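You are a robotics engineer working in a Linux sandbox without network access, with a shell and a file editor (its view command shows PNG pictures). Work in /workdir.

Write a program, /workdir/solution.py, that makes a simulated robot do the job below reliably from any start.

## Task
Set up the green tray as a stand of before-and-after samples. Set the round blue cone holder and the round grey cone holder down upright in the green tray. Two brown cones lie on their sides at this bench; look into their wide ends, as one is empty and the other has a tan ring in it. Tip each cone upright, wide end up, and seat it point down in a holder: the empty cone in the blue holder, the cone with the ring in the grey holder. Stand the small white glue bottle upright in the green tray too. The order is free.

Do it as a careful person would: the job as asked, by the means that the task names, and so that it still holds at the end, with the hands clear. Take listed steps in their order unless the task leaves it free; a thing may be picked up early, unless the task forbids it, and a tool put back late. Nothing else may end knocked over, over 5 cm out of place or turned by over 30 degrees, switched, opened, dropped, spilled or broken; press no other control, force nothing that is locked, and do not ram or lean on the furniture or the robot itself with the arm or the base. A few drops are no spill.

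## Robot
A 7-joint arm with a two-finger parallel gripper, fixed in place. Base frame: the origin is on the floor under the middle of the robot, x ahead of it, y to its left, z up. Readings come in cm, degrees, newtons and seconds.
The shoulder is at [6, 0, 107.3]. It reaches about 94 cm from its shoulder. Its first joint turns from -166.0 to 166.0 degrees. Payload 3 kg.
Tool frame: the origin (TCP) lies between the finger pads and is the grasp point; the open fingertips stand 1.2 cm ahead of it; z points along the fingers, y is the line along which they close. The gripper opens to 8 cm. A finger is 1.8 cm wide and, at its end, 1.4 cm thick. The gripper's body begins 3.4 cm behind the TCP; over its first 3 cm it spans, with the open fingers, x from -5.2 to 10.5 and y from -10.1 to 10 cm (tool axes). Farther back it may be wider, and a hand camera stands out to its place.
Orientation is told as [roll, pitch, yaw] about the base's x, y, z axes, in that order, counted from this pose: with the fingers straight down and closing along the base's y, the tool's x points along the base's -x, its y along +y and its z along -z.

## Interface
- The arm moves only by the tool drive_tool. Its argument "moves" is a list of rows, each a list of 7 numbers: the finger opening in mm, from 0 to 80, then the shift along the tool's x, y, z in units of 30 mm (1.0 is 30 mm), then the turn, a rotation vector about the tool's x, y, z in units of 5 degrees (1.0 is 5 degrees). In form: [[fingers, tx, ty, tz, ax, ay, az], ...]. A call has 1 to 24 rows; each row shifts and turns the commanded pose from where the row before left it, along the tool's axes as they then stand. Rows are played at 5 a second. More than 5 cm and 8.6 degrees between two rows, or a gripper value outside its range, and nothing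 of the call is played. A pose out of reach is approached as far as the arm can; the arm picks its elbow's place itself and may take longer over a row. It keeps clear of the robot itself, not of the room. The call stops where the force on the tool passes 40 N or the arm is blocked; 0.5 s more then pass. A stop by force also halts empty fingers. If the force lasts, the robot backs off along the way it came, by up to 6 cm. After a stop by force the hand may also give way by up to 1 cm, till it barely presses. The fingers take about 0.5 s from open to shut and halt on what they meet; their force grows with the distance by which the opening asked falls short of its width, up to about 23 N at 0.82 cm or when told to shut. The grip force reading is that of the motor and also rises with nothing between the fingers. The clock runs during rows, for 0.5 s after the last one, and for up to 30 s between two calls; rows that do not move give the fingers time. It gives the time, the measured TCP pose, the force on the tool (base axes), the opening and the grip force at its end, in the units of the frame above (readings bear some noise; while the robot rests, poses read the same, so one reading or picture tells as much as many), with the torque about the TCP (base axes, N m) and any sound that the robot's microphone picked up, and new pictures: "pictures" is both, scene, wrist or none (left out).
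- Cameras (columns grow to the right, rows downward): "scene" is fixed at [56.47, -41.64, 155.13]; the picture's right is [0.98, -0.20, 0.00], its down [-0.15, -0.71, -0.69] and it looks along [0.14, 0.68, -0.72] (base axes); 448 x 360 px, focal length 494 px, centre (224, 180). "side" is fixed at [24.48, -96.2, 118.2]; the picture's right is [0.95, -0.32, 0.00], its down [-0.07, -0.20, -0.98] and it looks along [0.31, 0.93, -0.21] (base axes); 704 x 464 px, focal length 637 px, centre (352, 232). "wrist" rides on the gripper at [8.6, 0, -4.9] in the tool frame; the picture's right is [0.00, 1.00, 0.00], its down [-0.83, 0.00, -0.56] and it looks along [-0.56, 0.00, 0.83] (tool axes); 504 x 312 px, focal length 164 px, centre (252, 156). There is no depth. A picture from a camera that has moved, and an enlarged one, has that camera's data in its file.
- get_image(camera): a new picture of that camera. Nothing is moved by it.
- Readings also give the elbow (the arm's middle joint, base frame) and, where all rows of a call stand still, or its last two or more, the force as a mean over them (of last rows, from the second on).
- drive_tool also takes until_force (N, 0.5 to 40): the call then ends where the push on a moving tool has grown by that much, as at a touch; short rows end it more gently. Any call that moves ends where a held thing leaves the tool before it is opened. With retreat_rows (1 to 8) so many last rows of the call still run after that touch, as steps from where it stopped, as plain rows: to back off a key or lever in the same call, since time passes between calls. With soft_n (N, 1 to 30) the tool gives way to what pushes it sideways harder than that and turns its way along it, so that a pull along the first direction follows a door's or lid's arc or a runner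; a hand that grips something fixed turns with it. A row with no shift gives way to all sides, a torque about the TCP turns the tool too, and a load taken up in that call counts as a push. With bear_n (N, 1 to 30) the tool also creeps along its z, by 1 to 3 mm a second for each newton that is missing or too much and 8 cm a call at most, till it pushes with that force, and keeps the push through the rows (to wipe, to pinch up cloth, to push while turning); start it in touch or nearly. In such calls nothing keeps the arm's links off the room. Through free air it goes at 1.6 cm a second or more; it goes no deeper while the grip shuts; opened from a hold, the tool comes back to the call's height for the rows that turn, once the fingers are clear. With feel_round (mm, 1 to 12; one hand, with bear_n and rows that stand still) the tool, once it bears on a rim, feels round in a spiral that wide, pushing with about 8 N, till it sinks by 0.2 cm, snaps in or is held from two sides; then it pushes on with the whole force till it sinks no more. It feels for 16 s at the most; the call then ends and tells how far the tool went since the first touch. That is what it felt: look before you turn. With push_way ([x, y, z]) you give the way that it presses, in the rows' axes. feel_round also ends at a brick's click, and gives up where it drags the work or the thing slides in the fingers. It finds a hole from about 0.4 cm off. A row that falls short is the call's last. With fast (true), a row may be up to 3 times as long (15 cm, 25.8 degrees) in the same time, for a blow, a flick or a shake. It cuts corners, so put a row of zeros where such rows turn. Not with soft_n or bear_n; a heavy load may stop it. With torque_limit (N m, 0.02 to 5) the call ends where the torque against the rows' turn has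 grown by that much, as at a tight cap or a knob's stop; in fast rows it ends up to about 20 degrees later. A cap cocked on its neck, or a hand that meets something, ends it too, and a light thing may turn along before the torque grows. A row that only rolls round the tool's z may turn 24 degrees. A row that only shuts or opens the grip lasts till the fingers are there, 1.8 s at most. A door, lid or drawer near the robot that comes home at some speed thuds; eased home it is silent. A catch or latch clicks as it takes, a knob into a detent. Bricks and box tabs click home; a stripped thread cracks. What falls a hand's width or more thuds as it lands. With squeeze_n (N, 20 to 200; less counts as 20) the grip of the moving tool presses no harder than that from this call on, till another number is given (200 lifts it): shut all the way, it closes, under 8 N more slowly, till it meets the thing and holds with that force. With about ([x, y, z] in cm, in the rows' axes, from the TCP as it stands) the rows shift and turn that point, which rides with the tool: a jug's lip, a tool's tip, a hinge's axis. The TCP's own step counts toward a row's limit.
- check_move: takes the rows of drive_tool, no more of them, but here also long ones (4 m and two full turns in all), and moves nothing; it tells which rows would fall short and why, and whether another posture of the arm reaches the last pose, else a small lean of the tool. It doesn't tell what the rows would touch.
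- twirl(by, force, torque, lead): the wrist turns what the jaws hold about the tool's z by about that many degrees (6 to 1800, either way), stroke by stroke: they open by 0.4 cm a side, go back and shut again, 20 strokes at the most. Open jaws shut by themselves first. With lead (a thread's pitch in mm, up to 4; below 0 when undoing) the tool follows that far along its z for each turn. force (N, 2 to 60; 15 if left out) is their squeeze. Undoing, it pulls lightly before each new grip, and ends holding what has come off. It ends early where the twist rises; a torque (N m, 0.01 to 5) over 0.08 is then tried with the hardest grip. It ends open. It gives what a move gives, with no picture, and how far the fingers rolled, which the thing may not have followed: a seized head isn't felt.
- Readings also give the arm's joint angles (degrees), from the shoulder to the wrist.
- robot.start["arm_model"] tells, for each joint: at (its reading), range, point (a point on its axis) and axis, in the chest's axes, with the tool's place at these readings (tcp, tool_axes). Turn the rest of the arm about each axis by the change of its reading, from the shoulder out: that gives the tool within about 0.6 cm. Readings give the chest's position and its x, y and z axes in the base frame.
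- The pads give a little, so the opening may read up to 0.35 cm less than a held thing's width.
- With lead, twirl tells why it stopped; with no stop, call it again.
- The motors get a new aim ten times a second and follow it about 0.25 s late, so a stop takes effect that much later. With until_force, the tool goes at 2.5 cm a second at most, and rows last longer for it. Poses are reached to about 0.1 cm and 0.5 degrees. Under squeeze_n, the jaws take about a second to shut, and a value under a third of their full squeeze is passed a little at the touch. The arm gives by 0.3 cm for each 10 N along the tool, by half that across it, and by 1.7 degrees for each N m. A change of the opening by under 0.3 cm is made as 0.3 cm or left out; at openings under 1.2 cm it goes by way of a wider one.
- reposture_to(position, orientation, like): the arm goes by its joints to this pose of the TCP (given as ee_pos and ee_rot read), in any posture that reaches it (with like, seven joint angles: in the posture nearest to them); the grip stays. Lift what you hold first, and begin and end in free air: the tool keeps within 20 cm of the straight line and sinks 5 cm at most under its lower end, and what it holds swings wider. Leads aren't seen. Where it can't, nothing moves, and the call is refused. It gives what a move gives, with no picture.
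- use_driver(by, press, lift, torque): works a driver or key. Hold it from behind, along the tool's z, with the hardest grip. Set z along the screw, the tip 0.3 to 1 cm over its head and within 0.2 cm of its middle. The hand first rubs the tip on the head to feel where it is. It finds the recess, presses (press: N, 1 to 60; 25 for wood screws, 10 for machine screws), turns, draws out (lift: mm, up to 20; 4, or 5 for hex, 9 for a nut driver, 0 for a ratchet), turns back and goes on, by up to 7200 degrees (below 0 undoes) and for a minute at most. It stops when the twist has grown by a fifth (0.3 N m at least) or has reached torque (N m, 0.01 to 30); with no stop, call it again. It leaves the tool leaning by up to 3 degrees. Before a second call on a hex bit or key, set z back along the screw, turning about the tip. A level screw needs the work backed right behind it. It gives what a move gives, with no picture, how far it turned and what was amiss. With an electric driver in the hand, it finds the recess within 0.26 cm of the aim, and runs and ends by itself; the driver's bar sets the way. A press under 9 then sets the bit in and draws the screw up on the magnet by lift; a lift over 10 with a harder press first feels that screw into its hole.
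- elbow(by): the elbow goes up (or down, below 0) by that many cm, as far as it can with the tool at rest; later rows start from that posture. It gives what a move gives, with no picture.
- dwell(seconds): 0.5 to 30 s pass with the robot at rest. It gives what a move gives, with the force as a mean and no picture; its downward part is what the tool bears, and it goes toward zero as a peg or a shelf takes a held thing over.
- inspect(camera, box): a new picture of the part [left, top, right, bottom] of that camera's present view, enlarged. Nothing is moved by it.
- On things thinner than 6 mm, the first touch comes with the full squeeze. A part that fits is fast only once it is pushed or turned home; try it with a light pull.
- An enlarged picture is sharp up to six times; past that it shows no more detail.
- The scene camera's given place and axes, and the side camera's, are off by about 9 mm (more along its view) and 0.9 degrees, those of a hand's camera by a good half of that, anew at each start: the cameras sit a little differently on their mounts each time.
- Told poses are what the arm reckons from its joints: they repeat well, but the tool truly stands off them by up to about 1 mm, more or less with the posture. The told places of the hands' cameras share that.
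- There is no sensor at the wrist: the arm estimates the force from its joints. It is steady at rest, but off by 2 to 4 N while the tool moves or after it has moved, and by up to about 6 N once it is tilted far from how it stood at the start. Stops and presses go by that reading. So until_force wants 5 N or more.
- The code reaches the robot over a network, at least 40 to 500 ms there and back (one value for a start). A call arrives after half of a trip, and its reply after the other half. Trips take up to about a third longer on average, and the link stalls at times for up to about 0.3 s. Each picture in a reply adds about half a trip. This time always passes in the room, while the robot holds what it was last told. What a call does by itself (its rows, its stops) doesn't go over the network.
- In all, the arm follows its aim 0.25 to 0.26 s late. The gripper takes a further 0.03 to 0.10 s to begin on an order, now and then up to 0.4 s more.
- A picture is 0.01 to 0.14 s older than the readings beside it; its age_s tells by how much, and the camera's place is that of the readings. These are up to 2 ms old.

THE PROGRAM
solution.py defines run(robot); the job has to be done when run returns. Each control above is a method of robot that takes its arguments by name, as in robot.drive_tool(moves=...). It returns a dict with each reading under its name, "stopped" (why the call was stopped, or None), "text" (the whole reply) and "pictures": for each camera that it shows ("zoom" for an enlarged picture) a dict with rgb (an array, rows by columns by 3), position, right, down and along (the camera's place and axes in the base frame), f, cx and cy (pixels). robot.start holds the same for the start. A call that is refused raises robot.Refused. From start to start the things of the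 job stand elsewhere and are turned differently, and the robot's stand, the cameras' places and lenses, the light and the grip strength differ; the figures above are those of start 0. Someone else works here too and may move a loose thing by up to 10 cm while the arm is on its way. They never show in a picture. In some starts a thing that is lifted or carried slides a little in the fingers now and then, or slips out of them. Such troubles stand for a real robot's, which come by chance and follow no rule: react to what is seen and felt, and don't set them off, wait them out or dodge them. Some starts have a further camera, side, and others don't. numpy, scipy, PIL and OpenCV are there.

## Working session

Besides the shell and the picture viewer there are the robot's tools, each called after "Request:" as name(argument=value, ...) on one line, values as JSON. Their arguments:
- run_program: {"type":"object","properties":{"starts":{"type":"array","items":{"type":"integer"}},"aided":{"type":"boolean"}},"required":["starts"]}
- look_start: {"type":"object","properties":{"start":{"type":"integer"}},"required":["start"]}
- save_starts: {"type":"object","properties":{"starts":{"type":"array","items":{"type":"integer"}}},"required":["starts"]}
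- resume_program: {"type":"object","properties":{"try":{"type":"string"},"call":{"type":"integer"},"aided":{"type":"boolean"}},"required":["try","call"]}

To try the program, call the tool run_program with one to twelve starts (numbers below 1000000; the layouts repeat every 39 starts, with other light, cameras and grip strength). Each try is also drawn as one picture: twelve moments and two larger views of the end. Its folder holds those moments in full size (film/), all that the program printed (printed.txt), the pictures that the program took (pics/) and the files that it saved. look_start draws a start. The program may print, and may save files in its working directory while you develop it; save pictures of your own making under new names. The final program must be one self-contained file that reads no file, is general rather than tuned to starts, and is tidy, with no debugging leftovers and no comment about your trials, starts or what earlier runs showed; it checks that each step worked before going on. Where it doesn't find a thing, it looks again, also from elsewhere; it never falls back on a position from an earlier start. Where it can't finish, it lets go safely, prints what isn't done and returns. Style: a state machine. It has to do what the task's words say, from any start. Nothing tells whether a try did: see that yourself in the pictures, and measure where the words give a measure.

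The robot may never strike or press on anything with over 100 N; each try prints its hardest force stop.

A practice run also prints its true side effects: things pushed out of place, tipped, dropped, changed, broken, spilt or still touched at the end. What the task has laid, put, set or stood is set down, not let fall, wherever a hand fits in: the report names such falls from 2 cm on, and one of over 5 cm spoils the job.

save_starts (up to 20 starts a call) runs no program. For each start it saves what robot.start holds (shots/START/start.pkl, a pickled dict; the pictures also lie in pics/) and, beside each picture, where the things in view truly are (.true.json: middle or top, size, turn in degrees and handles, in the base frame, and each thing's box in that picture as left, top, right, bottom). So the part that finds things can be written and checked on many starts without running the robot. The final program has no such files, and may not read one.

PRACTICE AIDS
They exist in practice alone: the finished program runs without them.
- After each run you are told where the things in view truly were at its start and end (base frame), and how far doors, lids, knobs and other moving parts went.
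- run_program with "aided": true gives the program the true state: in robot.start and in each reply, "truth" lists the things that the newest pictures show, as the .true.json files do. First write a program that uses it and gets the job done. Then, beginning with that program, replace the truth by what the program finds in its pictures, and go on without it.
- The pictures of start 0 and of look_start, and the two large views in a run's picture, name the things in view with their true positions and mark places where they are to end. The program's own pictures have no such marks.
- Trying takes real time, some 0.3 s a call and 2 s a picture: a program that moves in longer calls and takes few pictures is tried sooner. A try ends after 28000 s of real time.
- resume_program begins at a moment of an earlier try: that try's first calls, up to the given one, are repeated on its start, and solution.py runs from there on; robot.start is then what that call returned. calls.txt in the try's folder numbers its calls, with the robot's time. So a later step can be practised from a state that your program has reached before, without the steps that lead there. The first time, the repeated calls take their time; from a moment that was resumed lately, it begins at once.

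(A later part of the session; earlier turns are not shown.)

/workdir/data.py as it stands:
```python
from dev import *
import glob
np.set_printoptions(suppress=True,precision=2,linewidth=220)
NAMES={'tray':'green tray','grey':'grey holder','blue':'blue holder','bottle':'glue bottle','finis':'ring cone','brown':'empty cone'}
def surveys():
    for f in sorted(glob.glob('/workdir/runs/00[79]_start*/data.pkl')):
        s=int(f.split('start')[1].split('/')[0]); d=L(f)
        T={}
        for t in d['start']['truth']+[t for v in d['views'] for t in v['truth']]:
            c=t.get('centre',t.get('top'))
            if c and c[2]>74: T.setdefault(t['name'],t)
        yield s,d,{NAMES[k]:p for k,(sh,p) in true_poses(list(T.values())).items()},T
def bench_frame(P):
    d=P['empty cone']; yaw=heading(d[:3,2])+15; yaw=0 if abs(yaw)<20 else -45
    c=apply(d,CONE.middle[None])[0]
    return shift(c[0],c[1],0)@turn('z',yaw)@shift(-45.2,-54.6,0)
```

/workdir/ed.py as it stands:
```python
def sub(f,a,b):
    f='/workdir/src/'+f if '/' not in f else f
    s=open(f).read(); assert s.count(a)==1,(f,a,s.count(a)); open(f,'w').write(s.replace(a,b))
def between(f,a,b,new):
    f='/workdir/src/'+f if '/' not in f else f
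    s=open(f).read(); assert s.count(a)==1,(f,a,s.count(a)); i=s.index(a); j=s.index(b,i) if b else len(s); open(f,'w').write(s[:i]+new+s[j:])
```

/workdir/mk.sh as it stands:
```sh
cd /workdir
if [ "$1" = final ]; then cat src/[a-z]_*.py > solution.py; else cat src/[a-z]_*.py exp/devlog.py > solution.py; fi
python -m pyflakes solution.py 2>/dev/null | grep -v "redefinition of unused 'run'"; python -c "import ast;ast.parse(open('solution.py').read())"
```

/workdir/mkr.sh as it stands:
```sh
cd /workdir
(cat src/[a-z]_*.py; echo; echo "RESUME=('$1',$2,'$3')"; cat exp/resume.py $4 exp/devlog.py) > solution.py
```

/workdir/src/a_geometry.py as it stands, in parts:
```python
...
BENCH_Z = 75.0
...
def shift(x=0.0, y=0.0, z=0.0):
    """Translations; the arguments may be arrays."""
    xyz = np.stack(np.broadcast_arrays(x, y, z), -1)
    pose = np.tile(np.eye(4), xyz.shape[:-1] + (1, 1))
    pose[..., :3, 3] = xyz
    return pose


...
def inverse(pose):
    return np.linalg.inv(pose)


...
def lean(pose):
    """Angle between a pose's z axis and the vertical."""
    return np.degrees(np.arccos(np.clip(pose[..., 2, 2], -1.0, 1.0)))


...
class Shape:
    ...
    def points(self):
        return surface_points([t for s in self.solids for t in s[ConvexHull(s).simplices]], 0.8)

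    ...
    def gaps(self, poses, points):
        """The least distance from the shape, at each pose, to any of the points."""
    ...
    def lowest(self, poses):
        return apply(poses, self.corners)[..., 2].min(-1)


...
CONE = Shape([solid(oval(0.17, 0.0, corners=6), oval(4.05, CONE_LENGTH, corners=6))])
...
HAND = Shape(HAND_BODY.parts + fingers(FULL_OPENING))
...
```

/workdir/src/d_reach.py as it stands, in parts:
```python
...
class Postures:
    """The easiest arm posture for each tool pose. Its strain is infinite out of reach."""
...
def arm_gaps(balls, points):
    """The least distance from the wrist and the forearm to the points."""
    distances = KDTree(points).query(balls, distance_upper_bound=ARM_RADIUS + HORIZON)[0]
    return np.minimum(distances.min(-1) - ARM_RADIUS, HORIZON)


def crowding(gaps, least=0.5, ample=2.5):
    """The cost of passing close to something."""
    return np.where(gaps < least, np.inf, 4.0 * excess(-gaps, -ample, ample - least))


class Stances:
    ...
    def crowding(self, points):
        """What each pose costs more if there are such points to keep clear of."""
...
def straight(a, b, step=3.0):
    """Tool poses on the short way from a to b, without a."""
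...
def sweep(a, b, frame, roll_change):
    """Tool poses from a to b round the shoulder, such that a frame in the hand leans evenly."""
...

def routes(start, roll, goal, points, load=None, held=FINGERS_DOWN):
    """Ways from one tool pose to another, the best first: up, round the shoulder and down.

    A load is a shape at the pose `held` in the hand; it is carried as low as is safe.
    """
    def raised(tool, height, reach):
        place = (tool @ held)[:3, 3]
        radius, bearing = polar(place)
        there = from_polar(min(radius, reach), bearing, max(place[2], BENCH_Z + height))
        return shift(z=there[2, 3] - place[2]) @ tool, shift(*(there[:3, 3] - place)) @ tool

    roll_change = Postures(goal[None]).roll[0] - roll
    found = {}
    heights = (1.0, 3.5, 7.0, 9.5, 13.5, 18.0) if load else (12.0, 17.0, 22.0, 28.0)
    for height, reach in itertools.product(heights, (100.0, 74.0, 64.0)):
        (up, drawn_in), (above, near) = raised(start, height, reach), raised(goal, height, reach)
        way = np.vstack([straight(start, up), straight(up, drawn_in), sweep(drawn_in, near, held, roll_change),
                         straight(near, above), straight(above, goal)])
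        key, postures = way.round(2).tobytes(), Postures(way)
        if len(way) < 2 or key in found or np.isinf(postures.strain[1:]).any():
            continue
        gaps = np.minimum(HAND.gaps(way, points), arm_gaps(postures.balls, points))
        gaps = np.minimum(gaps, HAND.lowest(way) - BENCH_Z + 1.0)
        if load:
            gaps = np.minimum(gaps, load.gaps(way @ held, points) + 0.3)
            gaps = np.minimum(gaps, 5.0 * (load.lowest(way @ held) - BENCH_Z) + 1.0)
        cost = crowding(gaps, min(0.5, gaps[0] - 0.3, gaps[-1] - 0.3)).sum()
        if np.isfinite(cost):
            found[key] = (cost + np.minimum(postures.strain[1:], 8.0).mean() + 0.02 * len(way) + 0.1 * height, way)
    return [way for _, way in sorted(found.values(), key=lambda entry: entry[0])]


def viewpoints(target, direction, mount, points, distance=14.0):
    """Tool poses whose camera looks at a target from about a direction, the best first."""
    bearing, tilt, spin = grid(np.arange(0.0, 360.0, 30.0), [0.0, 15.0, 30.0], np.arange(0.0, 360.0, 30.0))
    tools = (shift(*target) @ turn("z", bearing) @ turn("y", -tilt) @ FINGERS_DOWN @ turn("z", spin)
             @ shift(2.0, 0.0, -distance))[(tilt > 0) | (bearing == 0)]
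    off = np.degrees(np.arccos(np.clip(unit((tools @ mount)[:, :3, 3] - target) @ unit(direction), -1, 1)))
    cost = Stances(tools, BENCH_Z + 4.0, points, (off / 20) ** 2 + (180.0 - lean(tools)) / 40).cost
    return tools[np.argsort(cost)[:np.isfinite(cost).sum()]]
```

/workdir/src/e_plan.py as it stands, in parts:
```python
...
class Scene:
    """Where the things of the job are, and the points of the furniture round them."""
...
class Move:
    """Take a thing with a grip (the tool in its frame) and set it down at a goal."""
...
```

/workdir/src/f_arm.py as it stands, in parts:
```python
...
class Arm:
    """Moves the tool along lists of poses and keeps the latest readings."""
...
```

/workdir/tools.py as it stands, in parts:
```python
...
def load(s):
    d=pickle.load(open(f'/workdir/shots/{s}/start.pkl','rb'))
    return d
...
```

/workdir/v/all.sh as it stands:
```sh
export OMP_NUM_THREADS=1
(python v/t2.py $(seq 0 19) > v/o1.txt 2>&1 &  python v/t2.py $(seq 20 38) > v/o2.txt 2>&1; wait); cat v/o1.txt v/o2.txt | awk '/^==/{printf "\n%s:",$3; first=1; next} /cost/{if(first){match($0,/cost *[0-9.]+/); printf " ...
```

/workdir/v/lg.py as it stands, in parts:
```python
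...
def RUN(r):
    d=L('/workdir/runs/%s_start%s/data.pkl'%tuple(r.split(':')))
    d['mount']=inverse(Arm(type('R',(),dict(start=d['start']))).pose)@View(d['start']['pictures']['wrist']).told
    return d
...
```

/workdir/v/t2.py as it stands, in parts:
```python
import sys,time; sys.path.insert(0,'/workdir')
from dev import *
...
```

```bash
cd /workdir; cat > /tmp/e.py <<'E'
import sys; sys.path.insert(0,'/workdir')
from ed import *
sub('d_reach.py','''        if len(way) < 2 or key in found or np.isinf(postures.strain[1:]).any():
            continue
''','''        flips = np.sum(np.abs(np.diff(postures.roll[1:])) > 50.0)
        if len(way) < 2 or key in found or np.isinf(postures.strain[1:]).any() or (load and flips):
            continue
''')
sub('d_reach.py','''        cost = crowding(gaps, min(0.5, gaps[0] - 0.3, gaps[-1] - 0.3)).sum()
''','''        cost = crowding(gaps, min(0.5, gaps[0] - 0.3, gaps[-1] - 0.3)).sum() + 2.0 * flips
''')
sub('d_reach.py','''    A load is a shape at the pose `held` in the hand; it is carried as low as is safe.
''','''    A load is a shape at the pose `held` in the hand; it is carried as low as is safe, and
    never by a way on which the wrist would have to flip over.
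''')
E
python /tmp/e.py; export OMP_NUM_THREADS=1; python v/t2.py 8 10 27 | cut -c1-200
cat > exp/x1.py <<'E'

_reaches=Arm.reaches
_n=[0]
def reaches(self,way):
    _n[0]+=1
    return _n[0]==1 or _reaches(self,way)
Arm.reaches=reaches
_routes=routes
import inspect as _i
E
sed -e 's/ or (load and flips)//' -e 's/ + 2.0 \* flips//' -i.bak src/d_reach.py; bash mkr.sh 013_start10 27 CARRY exp/x1.py; mv src/d_reach.py.bak src/d_reach.py; grep -c flips src/d_reach.py
```

```text
== layout 8
  grey holder 1 cost  21.5 | r59.2 tilt  0 to 134 st 0.1 q7 -134 | r70.1 tilt  0 to 135 st 0.1 q7 -134 | [-5.6  8.2] 4.1s routes 8 0.1s jump [0, 0, 0, 0, 0, 0, 0, 0]
  ring cone   1 cost  18.8 | r58.9 tilt 34 to 138 st 0.1 q7  -31 | r69.5 tilt 48 to  61 st 0.8 q7 -123 | [-5.6  8.2] 1.6s routes 12 0.1s jump [11, 11, 11, 11, 11, 11, 11, 11]
  glue bottle 1 cost  17.0 | r80.9 tilt 48 to -62 st 0.6 q7  -71 | r54.5 tilt 48 to 135 st 0.2 q7   21 | [-0.  -8.2] 2.0s routes 8 0.2s jump [5, 5, 5, 5, 5, 5, 5, 5]
  blue holder 0 cost  13.5 | r90.2 tilt 50 to  -6 st 1.7 q7 -157 | r77.4 tilt 50 to -72 st 0.7 q7  -65 | [30.55  5.23] 1.9s routes 6 0.1s jump [28, 28, 22, 22, 22, 28]
  blue holder 1 cost   1.9 | r77.7 tilt  0 to 123 st 0.1 q7 -123 | r63.4 tilt  0 to 105 st 0.0 q7 -105 | [5.6 0. ] 0.9s routes 12 0.2s jump [5, 5, 5, 5, 5, 5, 5, 5]
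  empty cone  1 cost   1.7 | r66.4 tilt 45 to  96 st 0.4 q7    4 | r62.3 tilt 32 to   0 st 0.0 q7   -2 | [5.6 0. ] 0.1s routes 6 0.1s jump [5, 5, 5, 5, 5, 5]
== layout 10
  grey holder 1 cost  12.0 | r66.7 tilt 24 to 114 st 0.2 q7   50 | r80.6 tilt 24 to  60 st 0.5 q7   96 | [ 5.6 -8.2] 2.6s routes 11 0.1s jump [5, 5, 5, 5, 5, 5, 5, 5]
  ring cone   1 cost   7.9 | r76.0 tilt 45 to -19 st 1.6 q7 -111 | r80.0 tilt 32 to  61 st 0.3 q7  -88 | [ 5.6 -8.2] 0.8s routes 1 0.0s jump [206]
  glue bottle 1 cost   3.7 | r87.9 tilt 40 to -18 st 0.5 q7 -134 | r72.4 tilt 40 to  15 st 0.7 q7 -169 | [0. 0.] 1.0s routes 8 0.1s jump [5, 40, 5, 11, 5, 5, 5, 28]
  blue holder 1 cost   1.7 | r81.0 tilt 12 to  17 st 0.0 q7  -19 | r64.4 tilt 12 to   0 st 0.0 q7   -2 | [0.  8.2] 0.6s routes 12 0.1s jump [5, 5, 5, 5, 5, 5, 5, 5]
  empty cone  1 cost   1.4 | r72.3 tilt 45 to  90 st 0.5 q7   15 | r63.3 tilt 32 to   0 st 0.0 q7   -2 | [0.  8.2] 0.1s routes 10 0.1s jump [5, 5, 5, 5, 5, 5, 5, 5]
== layout 27
  grey holder 1 cost  16.1 | r59.2 tilt  0 to 119 st 0.1 q7 -117 | r52.2 tilt  0 to  60 st 0.0 q7  -59 | [-5.6  8.2] 2.9s routes 4 0.1s jump [11, 11, 11, 11]
  ring cone   1 cost  15.0 | r62.6 tilt 39 to -23 st 2.2 q7 -100 | r52.8 tilt 40 to 121 st 0.3 q7 -146 | [-5.6  8.2] 1.1s routes 1 0.1s jump [201]
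  glue bottle 0 cost  10.2 | r76.8 tilt 40 to  -6 st 0.2 q7   -2 | r73.6 tilt 40 to   7 st 0.1 q7    4 | [-45.81   9.14] 1.9s routes 18 0.1s jump [0, 0, 5, 5, 11, 5, 5, 5]
  glue bottle 1 cost   6.4 | r74.0 tilt 32 to -84 st 0.3 q7  -65 | r59.1 tilt 32 to-165 st 0.1 q7   -8 | [0. 0.] 1.0s routes 7 0.1s jump [5, 5, 5, 5, 5, 5, 5]
  blue holder 1 cost   4.0 | r83.0 tilt 12 to   9 st 0.5 q7  -13 | r67.1 tilt 12 to-165 st 0.4 q7 -192 | [ 0.  -8.2] 0.7s routes 11 0.2s jump [11, 11, 11, 11, 11, 11, 11, 11]
  empty cone  1 cost   1.6 | r66.4 tilt 45 to  96 st 0.4 q7    4 | r67.6 tilt 32 to 121 st 0.3 q7 -140 | [ 0.  -8.2] 0.2s routes 10 0.2s jump [5, 5, 5, 5, 5, 5, 5, 5]
3
```

Request:
resume_program(try="013_start10", call=87, aided=true)

```text
start 10: the program ran to its end; ended at 358 s after 111 calls; force stops 0; side effects: pack tray was pushed out of place; picture: runs/016_start10/film.png
truly, at the start (base frame, cm): cone holder middle [42.8, 72.2, 77.6], turned 80.0 degrees; green packing tray top [11.9, 72.4, 75.4], turned 180.0 degrees; cone holder middle [33.0, 61.0, 77.6], turned 0.0 degrees; brown cone middle [45.2, 59.6, 76.8], turned 75.0 degrees; blue cone holder top [42.8, 72.2, 75.5], turned 80.0 degrees; finished cone middle [17.4, 79.7, 77.2], turned -5.0 degrees; grey cone holder top [33.0, 61.0, 75.5], turned 0.0 degrees; glue bottle middle [56.0, 72.5, 80.4], turned -173.0 degrees; black backpack middle [-14.2, 79.6, 82.5], turned 0.0 degrees; drill quill middle [-42.0, 68.0, 102.0], slid to -0.0 (shut 0.0, open 4.6); backpack strap middle [-11.2, 53.6, 67.6]; drill feed lever middle [-35.3, 73.7, 111.5], turned to -0.0 degrees (shut 0.0, open 75.0); drill chuck middle [-42.0, 68.0, 95.0], turned to 0.0 degrees (shut 0.0, open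 360.0); backpack strap middle [-19.7, 53.5, 64.6]; green packing tray middle [11.9, 72.4, 77.5], turned 180.0 degrees; drill cable middle [-17.8, 60.1, 58.5]
truly, at the end (base frame, cm): cone holder middle [10.5, 55.5, 78.0], turned 84.0 degrees; green packing tray top [10.4, 63.6, 75.4], turned -179.0 degrees; cone holder middle [4.7, 71.8, 78.0], turned -29.0 degrees; brown cone middle [10.5, 55.5, 80.8], turned 144.0 degrees; blue cone holder top [10.5, 55.5, 75.9], turned 84.0 degrees; finished cone middle [4.7, 71.8, 80.8], turned -149.0 degrees; grey cone holder top [4.7, 71.8, 75.9], turned -29.0 degrees; glue bottle middle [11.8, 72.7, 80.8], turned -31.0 degrees; green packing tray middle [10.4, 63.6, 77.5], turned -179.0 degrees; black backpack middle [-14.2, 79.6, 82.5], turned 0.0 degrees; backpack strap middle [-11.2, 53.6, 67.6]; tied cable coil middle [4.0, 96.5, 75.8], turned -60.0 degrees
truly, parts that move: drill quill slides from 0 (shut) to 46 (open) mm: -0 at the start, -0 to -0 on the way, -0 at the end; drill feed lever turns from 0 (shut) to 75 (open) degrees: -0 at the start, -0 to -0 on the way, -0 at the end; drill chuck turns from 0 (shut) to 360 (open) degrees: 0 at the start, 0 to 0 on the way, 0 at the end
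The stand of samples is set up.
```

```bash
cd /workdir; cut -c1-220 runs/016_start10/dev.txt | head -40; sed -n 86,104p runs/016_start10/calls.txt
```

```text
survey   -> CARRY    t=174 cpu=0.0 pic=0 [ 0.01 -0.32 -0.01  0.1   0.44 -0.23] 2567
      green tray [11.77 72.43 77.5 ] 
      grey holder [ 6.29 80.68 78.  ] 
      blue holder [42.8  72.18 77.6 ] 
      glue bottle [56.03 72.53 80.4 ] 
      ring cone [17.34 79.72 77.15] 
      empty cone [45.21 59.66 76.75] 
      travel FAILED r80.1 a89 z92.1 tilt32 to61 from r76.1 a82 z80.8 tilt45 to-19
carry    -> PLACE    t=185 cpu=1.6 pic=1 ring  err [ 0.01  0.02 -0.11] yaw -0 tilt 71/71 op 6.98 q [ 97  64  -8  62 132 -22  32]
      touch z=79.76 [-1.0, -0.3, 1.3]
place    -> PLAN     t=190 cpu=0.1 pic=2 ring  err [-0.05  0.04 -0.05] yaw 0 tilt 71/71 op 7.96 q [117  47 -27  91 136 -13  40]
plan     -> APPROACH t=190 cpu=1.5 pic=2 ring cone final=1 | r76.0 a82 z79.8 tilt45 to-20 | r80.1 a89 z85.9 tilt32 to61
      UNTWIST [90. 26. -6. 82.  3. 71. -2.]
approach -> GRASP    t=211 cpu=0.4 pic=3 ring  err [-0.04  0.04 -0.05] yaw 0 tilt 71/71 op 7.96 q [  83   33   -1  107 -102   14 -105]
grasp    -> CARRY    t=221 cpu=0.2 pic=4 op 6.98
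carry    -> CARRY    t=232 cpu=0.4 pic=5 ring  err [ 0.02  0.06 -0.  ] yaw 0 tilt 71/71 op 6.98 q [ 72  51  18  71  21  48 -80]
      find grey holder True grey  err [-0.01 -0.01  0.  ] yaw -1 tilt 0/0
      track grey holder MOVED grey  err [-0.01 -0.01  0.  ] yaw -1 tilt 0/0
carry    -> CARRY    t=235 cpu=0.9 pic=6 ring  err [-0.02 -0.01 -0.07] yaw -0 tilt 0/0 op 6.98 q [ 67  35  22  99  28  38 -87]
carry    -> PLACE    t=236 cpu=0.4 pic=7 ring  err [-0.08  0.05 -0.07] yaw 0 tilt 0/0 op 6.98 q [ 67  35  22  99  28  38 -88]
      touch z=85.82 [1.2, 1.4, 0.2]
place    -> PLAN     t=244 cpu=0.1 pic=8 ring  err [-0.   -0.07 -0.02] yaw -1 tilt 0/0 op 7.96 q [ 59  29  24 104  29  42 -91]
plan     -> APPROACH t=244 cpu=1.0 pic=8 glue bottle final=1 | r87.9 a55 z79.3 tilt40 to-11 | r72.7 a85 z79.7 tilt40 to90
approach -> GRASP    t=250 cpu=0.2 pic=9 glue  err [-0.03 -0.07  0.  ] yaw 4 tilt 0/0 op 7.96 q [  56   50   -4   86  -39    6 -132]
grasp    -> CARRY    t=259 cpu=0.2 pic=10 op 2.50
      slid 0.46 1.6
carry    -> CARRY    t=273 cpu=0.4 pic=11 glue  err [0.19 0.11 0.44] yaw 2 tilt 2/0 op 2.38 q [ 97  67 -36  64  73  86  47]
carry    -> PLACE    t=275 cpu=0.4 pic=12 glue  err [-0.15  0.05  0.4 ] yaw -3 tilt 0/2 op 2.38 q [ 97  67 -37  65  73  86  48]
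      touch z=79.69 [0.7, -0.4, 1.5]
      touch z=79.69 [0.9, 0.3, 1.4]
      track green tray GONE green err [1.37 8.83 0.  ] yaw -1 tilt 0/0
place    -> PLAN     t=281 cpu=0.2 pic=13 glue  err [-0.1   0.11  0.  ] yaw 1 tilt 0/0 op 7.96 q [ 88  64 -36  56  68  94  50]
plan     -> SEARCH   t=281 cpu=0.0 pic=13 glue bottle final=1 | r87.7 a55 z78.8 tilt42 to-10 | r72.6 a85 z79.2 tilt42 to95
search   -> PLAN     t=291 cpu=0.2 pic=15 [ 0.01 -0.32 -0.01  0.1   0.44 -0.23] 2567
      green tray [10.3  63.59 77.5 ] green err [-0.1  -0.01  0.  ] yaw 0 tilt 0/0
      grey holder [ 4.65 71.58 78.  ] grey  err [-0.05 -0.22  0.  ] yaw -0 tilt 0/0
      blue holder [42.8  72.18 77.6 ] blue  err [-0.   -0.02  0.  ] yaw -8 tilt 0/0
      glue bottle [11.7  72.81 80.8 ] glue  err [-0.1   0.11  0.  ] yaw 1 tilt 0/0
      ring cone [ 4.7  71.53 80.78] ring  err [-0.   -0.27 -0.02] yaw -1 tilt 0/0
      empty cone [45.21 59.66 76.75] empty err [ 0.01  0.06 -0.05] yaw -0 tilt 71/71
86 172.5 s drive_tool
87 172.6 s get_image
88 173.8 s dwell
89 173.9 s get_image
90 179.6 s drive_tool
91 183.8 s drive_tool
92 185.0 s drive_tool
93 186.6 s drive_tool
94 188.0 s drive_tool
95 190.3 s drive_tool
96 190.4 s get_image
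97 192.3 s check_move
98 192.4 s check_move
99 197.8 s drive_tool
100 200.4 s drive_tool
101 201.5 s reposture_to
102 201.7 s check_move
103 201.8 s check_move
104 207.2 s drive_tool
```

View /workdir/runs/016_start10/film.png

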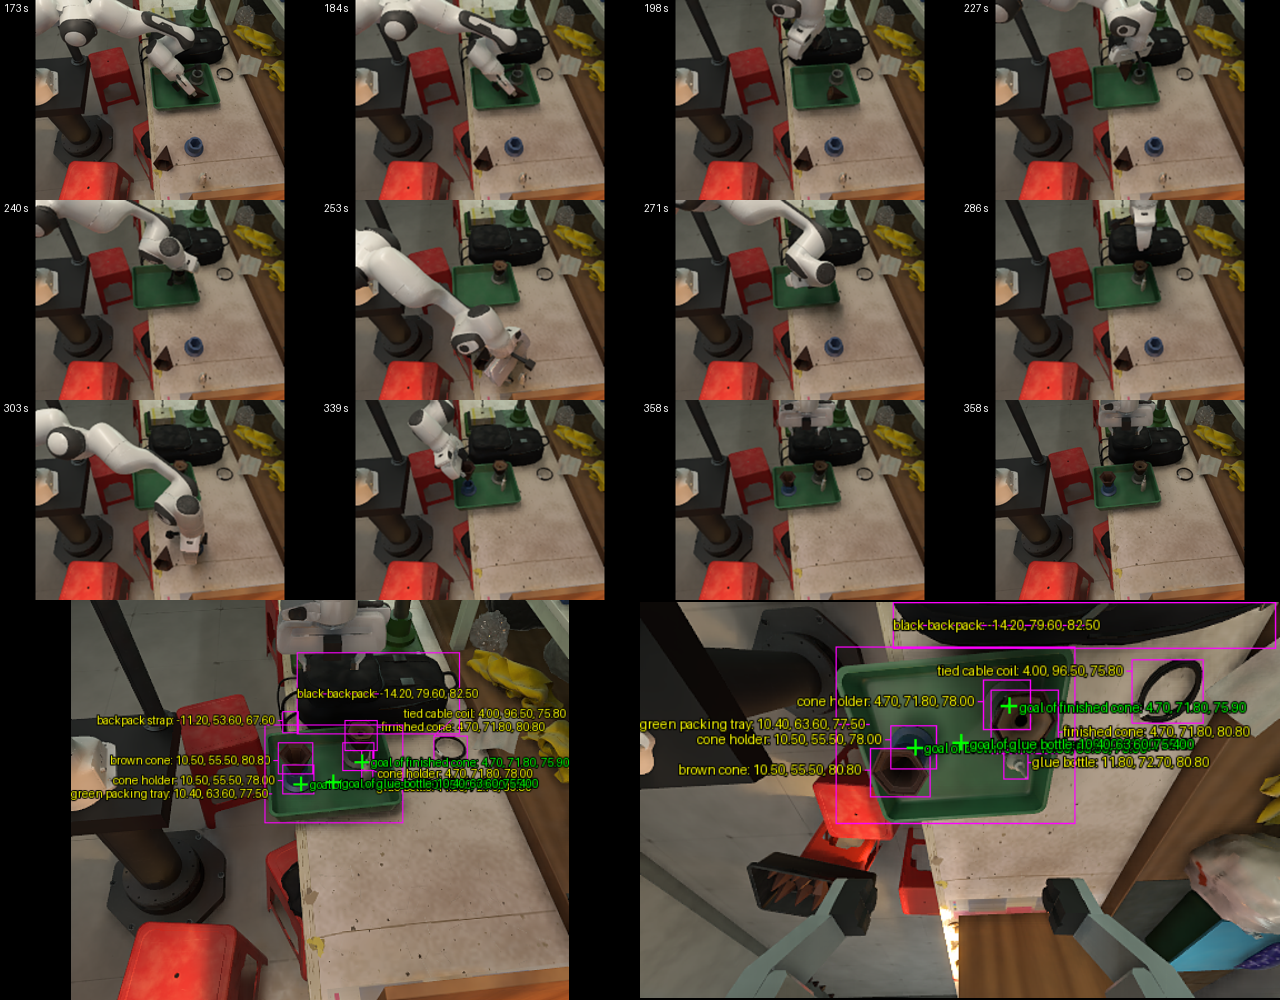

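```bash
cd /workdir/v; export OMP_NUM_THREADS=1; sed -n 104,122p ../runs/016_start10/calls.txt; ls ../runs/016_start10/film; cat > g1.py <<'E'
from lg import *
d=RUN('013:10'); D=L('/workdir/runs/016_start10/data.pkl')
for k,e in enumerate(D['log'][:8]):
    t=[t for t in e['truth'] if t['name']=='green packing tray']
    print(k,e['state'],t and t[0].get('top',t[0].get('centre')), e['pic']['position'])
e=D['log'][4]; m=Move(**e['move']); sc=Scene(); sc.poses=e['poses']; sc.furniture=D['furniture']
pick=m.origin@m.grip; start=shift(z=1)@pick
R=routes(start,-105-102*np.cos(np.radians(14)),m.over_goal,sc.points(m.name),CONE,inverse(m.grip))
print(len(R))
for w in R[:3]:
    P=Postures(w); held=inverse(m.grip); pts=sc.points(m.name)
    print(np.column_stack([w[:,:3,3],lean(w),P.roll,P.strain,HAND.gaps(w,pts),CONE.gaps(w@held,pts),CONE.lowest(w@held),HAND.lowest(w),arm_gaps(P.balls,pts)])[::2].round(1))
E
python g1.py
```

```text
104 207.2 s drive_tool
105 211.4 s drive_tool
106 211.5 s get_image
107 213.6 s drive_tool
108 213.7 s get_image
109 215.1 s drive_tool
110 217.9 s drive_tool
111 219.3 s drive_tool
112 220.9 s drive_tool
113 221.0 s get_image
114 221.5 s check_move
115 221.6 s check_move
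116 227.0 s drive_tool
117 231.6 s drive_tool
118 231.7 s get_image
119 232.8 s check_move
120 234.6 s drive_tool
121 234.7 s get_image
122 236.4 s drive_tool
00_173s.png
01_184s.png
02_198s.png
03_227s.png
04_240s.png
05_253s.png
06_271s.png
07_286s.png
08_303s.png
09_339s.png
10_358s.png
11_358s.png
0 carry [11.9, 72.4, 75.4] [11.68 78.96 88.74]
1 place [11.9, 72.4, 75.4] [ 8.03 72.13 95.46]
2 approach [11.9, 72.4, 75.4] [ 8.13 72.16 95.59]
3 grasp [11.9, 72.4, 75.4] [10.09 75.89 91.16]
4 carry [11.9, 72.4, 75.4] [11.73 78.97 88.74]
5 carry [10.3, 63.2, 75.4] [16.04 75.01 91.64]
6 carry [10.3, 63.2, 75.4] [14.32 66.13 91.64]
7 place [10.3, 63.2, 75.4] [19.3  63.25 94.61]
0
```

```bash
cd /workdir/v; export OMP_NUM_THREADS=1; sed -i "s#^e=D\['log'\]\[4\]#exec(open('/workdir/src/d_reach.py').read().replace(' or (load and flips)','').replace(' + 2.0 * flips',''))\ne=D['log'][4]#; s/for w in R\[:3\]/for w in R[:1]/; s/\[::2\]//" g1.py; python g1.py | tail -48
```

```text
2 approach [11.9, 72.4, 75.4] [ 8.13 72.16 95.59]
3 grasp [11.9, 72.4, 75.4] [10.09 75.89 91.16]
4 carry [11.9, 72.4, 75.4] [11.73 78.97 88.74]
5 carry [10.3, 63.2, 75.4] [16.04 75.01 91.64]
6 carry [10.3, 63.2, 75.4] [14.32 66.13 91.64]
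7 place [10.3, 63.2, 75.4] [19.3  63.25 94.61]
1
[[  15.9   72.7   80.8  135.2   95.8    1.7    3.     2.1   76.4   77.1   -3.4]
 [  15.6   70.1   80.8  135.2  101.5    2.     2.5    2.1   76.4   77.1   -2.6]
 [  15.2   67.5   80.8  135.2  -88.1    2.2    1.2    2.1   76.4   77.1    3. ]
 [  14.8   64.8   80.8  135.2  -82.3    2.5   -0.1    2.    76.4   77.1    3. ]
 [  14.5   62.2   80.8  135.2  -76.6    2.6   -1.3    1.4   76.4   77.1    3. ]
 [  14.1   59.6   80.8  135.2  -76.6    2.8   -0.8    0.1   76.4   77.1    3. ]
 [  13.7   57.    80.8  135.2  -70.9    2.9   -0.2   -1.6   76.4   77.1    3. ]
 [  13.3   54.3   80.8  135.2  -70.9    3.     1.9   -2.1   76.4   77.1    3. ]
 [  12.2   54.8   81.4  137.7  -76.6    2.4    1.3   -1.7   76.6   77.7    3. ]
 [  11.2   55.3   82.   140.1  -88.1    1.8    0.7   -2.2   76.8   78.4    3. ]
 [  10.2   55.9   82.6  142.5  -99.6    2.1    0.    -2.    77.    79.     3. ]
 [   9.3   56.5   83.2  144.8 -105.3    1.    -0.1   -1.5   77.2   79.7    3. ]
 [   8.5   57.2   83.8  147.1 -111.1    0.7    0.4   -1.    77.4   80.3    3. ]
 [   7.8   58.    84.3  149.4 -116.8    0.5   -0.2   -0.5   77.6   80.9    3. ]
 [   7.2   58.7   84.9  151.6 -122.6    0.4   -1.8    0.1   77.9   81.5    3. ]
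 [   6.7   59.5   85.4  153.8 -122.6    0.3   -1.8    0.8   78.1   82.2    2.5]
 [   6.3   60.3   85.9  155.8 -122.6    0.2   -2.     1.4   78.3   82.8    0.4]
 [   6.    61.    86.4  157.8 -122.6    0.2   -2.2    2.1   78.5   83.4   -0.6]
 [   5.7   61.8   86.9  159.6 -122.6    0.1   -2.2    2.    78.7   83.9   -0.1]
 [   5.6   62.5   87.4  161.2 -122.6    0.1   -1.7    2.1   78.9   84.5    0.8]
 [   5.6   63.1   87.9  162.6 -122.6    0.1   -0.9    2.1   79.1   85.1    1.6]
 [   5.6   63.7   88.3  163.6 -116.8    0.1    0.     2.2   79.3   85.6    2.2]
 [   5.7   64.2   88.7  164.4 -116.8    0.1    0.9    2.2   79.5   86.1    3. ]
 [   5.8   64.6   89.1  164.7 -116.8    0.1    1.     2.2   79.7   86.6    3. ]
 [   6.    64.9   89.5  164.5 -111.1    0.1    2.     2.2   79.9   87.     3. ]
 [   6.2   65.1   89.8  164.  -111.1    0.1    3.     2.2   80.2   87.5    3. ]
 [   6.5   65.3   90.2  163.  -105.3    0.1    3.     2.2   80.4   87.9    3. ]
 [   6.7   65.3   90.5  161.7 -105.3    0.1    3.     2.2   80.6   88.3    3. ]
 [   6.9   65.3   90.8  160.2 -105.3    0.1    3.     2.2   80.8   88.7    3. ]
 [   7.1   65.2   91.   158.5 -105.3    0.2    3.     2.2   81.    89.1    3. ]
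 [   7.3   65.    91.3  156.6  -99.6    0.2    3.     2.2   81.2   89.5    3. ]
 [   7.4   64.7   91.5  154.6  -99.6    0.2    3.     2.2   81.4   89.8    3. ]
 [   7.4   64.3   91.7  152.4  -99.6    0.2    3.     2.2   81.6   90.1    3. ]
 [   7.4   63.9   91.9  150.3  -99.6    0.3    3.     2.2   81.8   90.3    3. ]
 [   7.3   63.4   92.1  148.   -99.6    0.4    3.     2.3   82.1   90.1    3. ]
 [   7.3   66.2   92.1  148.   -99.6    0.4    3.     2.1   82.1   90.1    3. ]
 [   7.3   69.    92.1  148.   -93.8    0.4    3.     2.3   82.1   90.1    3. ]
 [   7.3   71.7   92.1  148.   -93.8    0.3    3.     2.2   82.1   90.1    3. ]
 [   7.3   74.5   92.1  148.   -93.8    0.3    3.     2.1   82.1   90.1    3. ]
 [   7.3   77.3   92.1  148.   -88.1    0.3    3.     1.5   82.1   90.1    3. ]
 [   7.3   80.1   92.1  148.   -88.1    0.3    3.     1.5   82.1   90.1    3. ]]
```

View /workdir/runs/016_start10/film/03_227s.png

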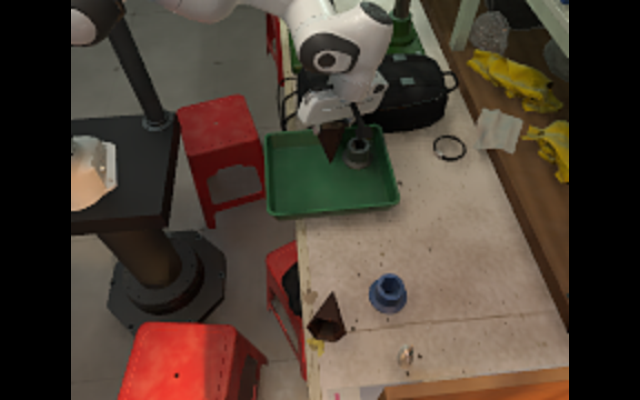

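```bash
cd /workdir; cat > /tmp/e.py <<'E'
import sys; sys.path.insert(0,'/workdir')
from ed import *
between('d_reach.py','        way = np.vstack([straight(start, up)','def viewpoints','''        way = np.vstack([start[None], straight(start, up), straight(up, drawn_in),
                         sweep(drawn_in, near, held, roll_change), straight(near, above), straight(above, goal)])
        key, postures = way.round(2).tobytes(), Postures(way)
        flips = np.sum(np.abs(np.diff(postures.roll[np.isfinite(postures.strain)])) > 50.0)
        if key in found or np.isinf(postures.strain[2:]).any() or (load and flips):
            continue
        gaps = [HAND.gaps(way, points), HAND.lowest(way) - BENCH_Z + 1.0, arm_gaps(postures.balls, points)]
        if load:
            gaps += [load.gaps(way @ held, points) + 0.3, 5.0 * (load.lowest(way @ held) - BENCH_Z) + 1.0]
        cost = passing_cost(np.array(gaps)) + np.minimum(postures.strain, 8.0).mean()
        if np.isfinite(cost):
            found[key] = (cost + 2.0 * flips + 0.02 * len(way) + 0.1 * height, way[1:])
    return [way for _, way in sorted(found.values(), key=lambda entry: entry[0])]


''')
sub('d_reach.py','def routes(start','''def passing_cost(gaps, least=0.5):
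    """The cost of the gaps of each part along a route. A part may only be in a tight spot while it
    leaves the start or enters the goal, and not tighter than it is there."""
    def leaving(gaps):
        return np.logical_and.accumulate((gaps < least) & (gaps > gaps[:, :1] - 0.3), axis=1)

    excused = leaving(gaps) | leaving(gaps[:, ::-1])[:, ::-1]
    return crowding(np.where(excused, least, gaps).min(0), least).sum()


def routes(start''')
E
python /tmp/e.py; export OMP_NUM_THREADS=1; time bash v/all.sh; cat v/o1.txt v/o2.txt | grep -E "^==|jump" | awk '/^==/{l=$3;next} {j=$0; sub(/.*jump \[/,"",j); split(j,a,","); if (a[1]+0>50 || $0~/routes [12] /) print l, $0}' | sed -E 's/cost *[0-9.]+//; s/\| \[.*routes/ routes/; s/  +/ /g' | cut -c1-170
```

```text
0: cost  16.9 grey ring glue* glue blue empty
1: cost  18.1 grey ring glue* glue blue empty
2: cost   7.7 grey ring glue blue empty
3: cost   8.4 grey ring glue blue empty
4: cost  16.4 grey ring blue glue* glue empty
5: cost  14.4 grey ring glue blue* blue empty
6: cost  10.6 grey ring glue blue empty
7: cost  18.0 glue* glue grey ring blue empty
8: cost  21.5 grey ring glue blue* blue empty
9: cost  17.9 grey ring blue* blue empty glue
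10: cost  12.0 grey ring glue blue empty
11: cost  10.2 grey ring glue blue empty
12: cost  10.2 grey ring glue blue empty
13: cost   9.9 grey ring glue blue empty
14: cost  16.9 grey ring glue blue* blue empty
15: cost  20.3 grey ring glue blue* blue empty
16: cost  14.3 grey ring glue blue empty
17: cost   9.8 grey ring glue blue empty
18: cost  17.8 grey ring blue* blue empty glue
19: cost  11.1 grey ring glue blue empty
20: cost   8.5 grey ring glue blue empty
21: cost  10.9 grey ring glue blue empty
22: cost  13.7 grey ring glue* glue blue empty
23: cost  19.0 glue grey ring blue* blue empty
24: cost  18.6 grey ring glue* glue blue empty
25: cost  16.5 grey ring glue* glue blue empty
26: cost  11.0 glue grey ring blue empty
27: cost  16.1 grey ring glue* glue blue empty
28: cost   7.4 grey ring glue blue empty
29: cost  19.1 grey ring glue blue* blue empty
30: cost  10.5 grey ring glue blue empty
31: cost 112.2 grey ring blue* blue empty    none; undone ['glue bottle']
32: cost   9.3 grey ring glue blue empty
33: cost  12.2 grey ring glue blue empty
34: cost   9.0 grey ring glue blue empty
35: cost  19.2 grey ring glue* glue blue* blue empty
36: cost  17.8 grey ring glue blue* blue empty
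37: cost  12.2 grey ring blue empty glue* glue
38: cost  18.3 grey ring glue blue* blue empty27 ring cone 1 | r62.6 tilt 45 to -14 st 3.1 q7 -77 | r51.0 tilt 32 to -0 st 0.6 q7 -2 routes 2 0.2s jump [17, 17]
real	3m0.436s
user	5m37.503s
sys	0m5.530s
```

```bash
cd /workdir; grep -c passing_cost src/d_reach.py; grep -n "flips" src/d_reach.py; bash mk.sh; wc -l solution.py; grep -A3 "== layout 10" v/o1.txt | cut -c1-170
```

```text
2
172:        flips = np.sum(np.abs(np.diff(postures.roll[np.isfinite(postures.strain)])) > 50.0)
173:        if key in found or np.isinf(postures.strain[2:]).any() or (load and flips):
180:            found[key] = (cost + 2.0 * flips + 0.02 * len(way) + 0.1 * height, way[1:])
1702 solution.py
== layout 10
  grey holder 1 cost  12.0 | r66.7 tilt 24 to 114 st 0.2 q7   50 | r80.6 tilt 24 to  60 st 0.5 q7   96 | [ 5.6 -8.2] 2.9s routes 11 0.2s jump [5, 5, 5, 5, 5, 5, 5, 5]
  ring cone   1 cost   7.9 | r76.2 tilt 28 to -82 st 0.3 q7   10 | r80.0 tilt 71 to  61 st 1.7 q7   56 | [ 5.6 -8.2] 1.5s routes 3 0.1s jump [5, 5, 5]
  glue bottle 1 cost   3.7 | r87.9 tilt 40 to -18 st 0.5 q7 -134 | r72.4 tilt 40 to  15 st 0.7 q7 -169 | [0. 0.] 1.4s routes 8 0.1s jump [5, 40, 5, 11, 5, 5, 5, 28]
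```

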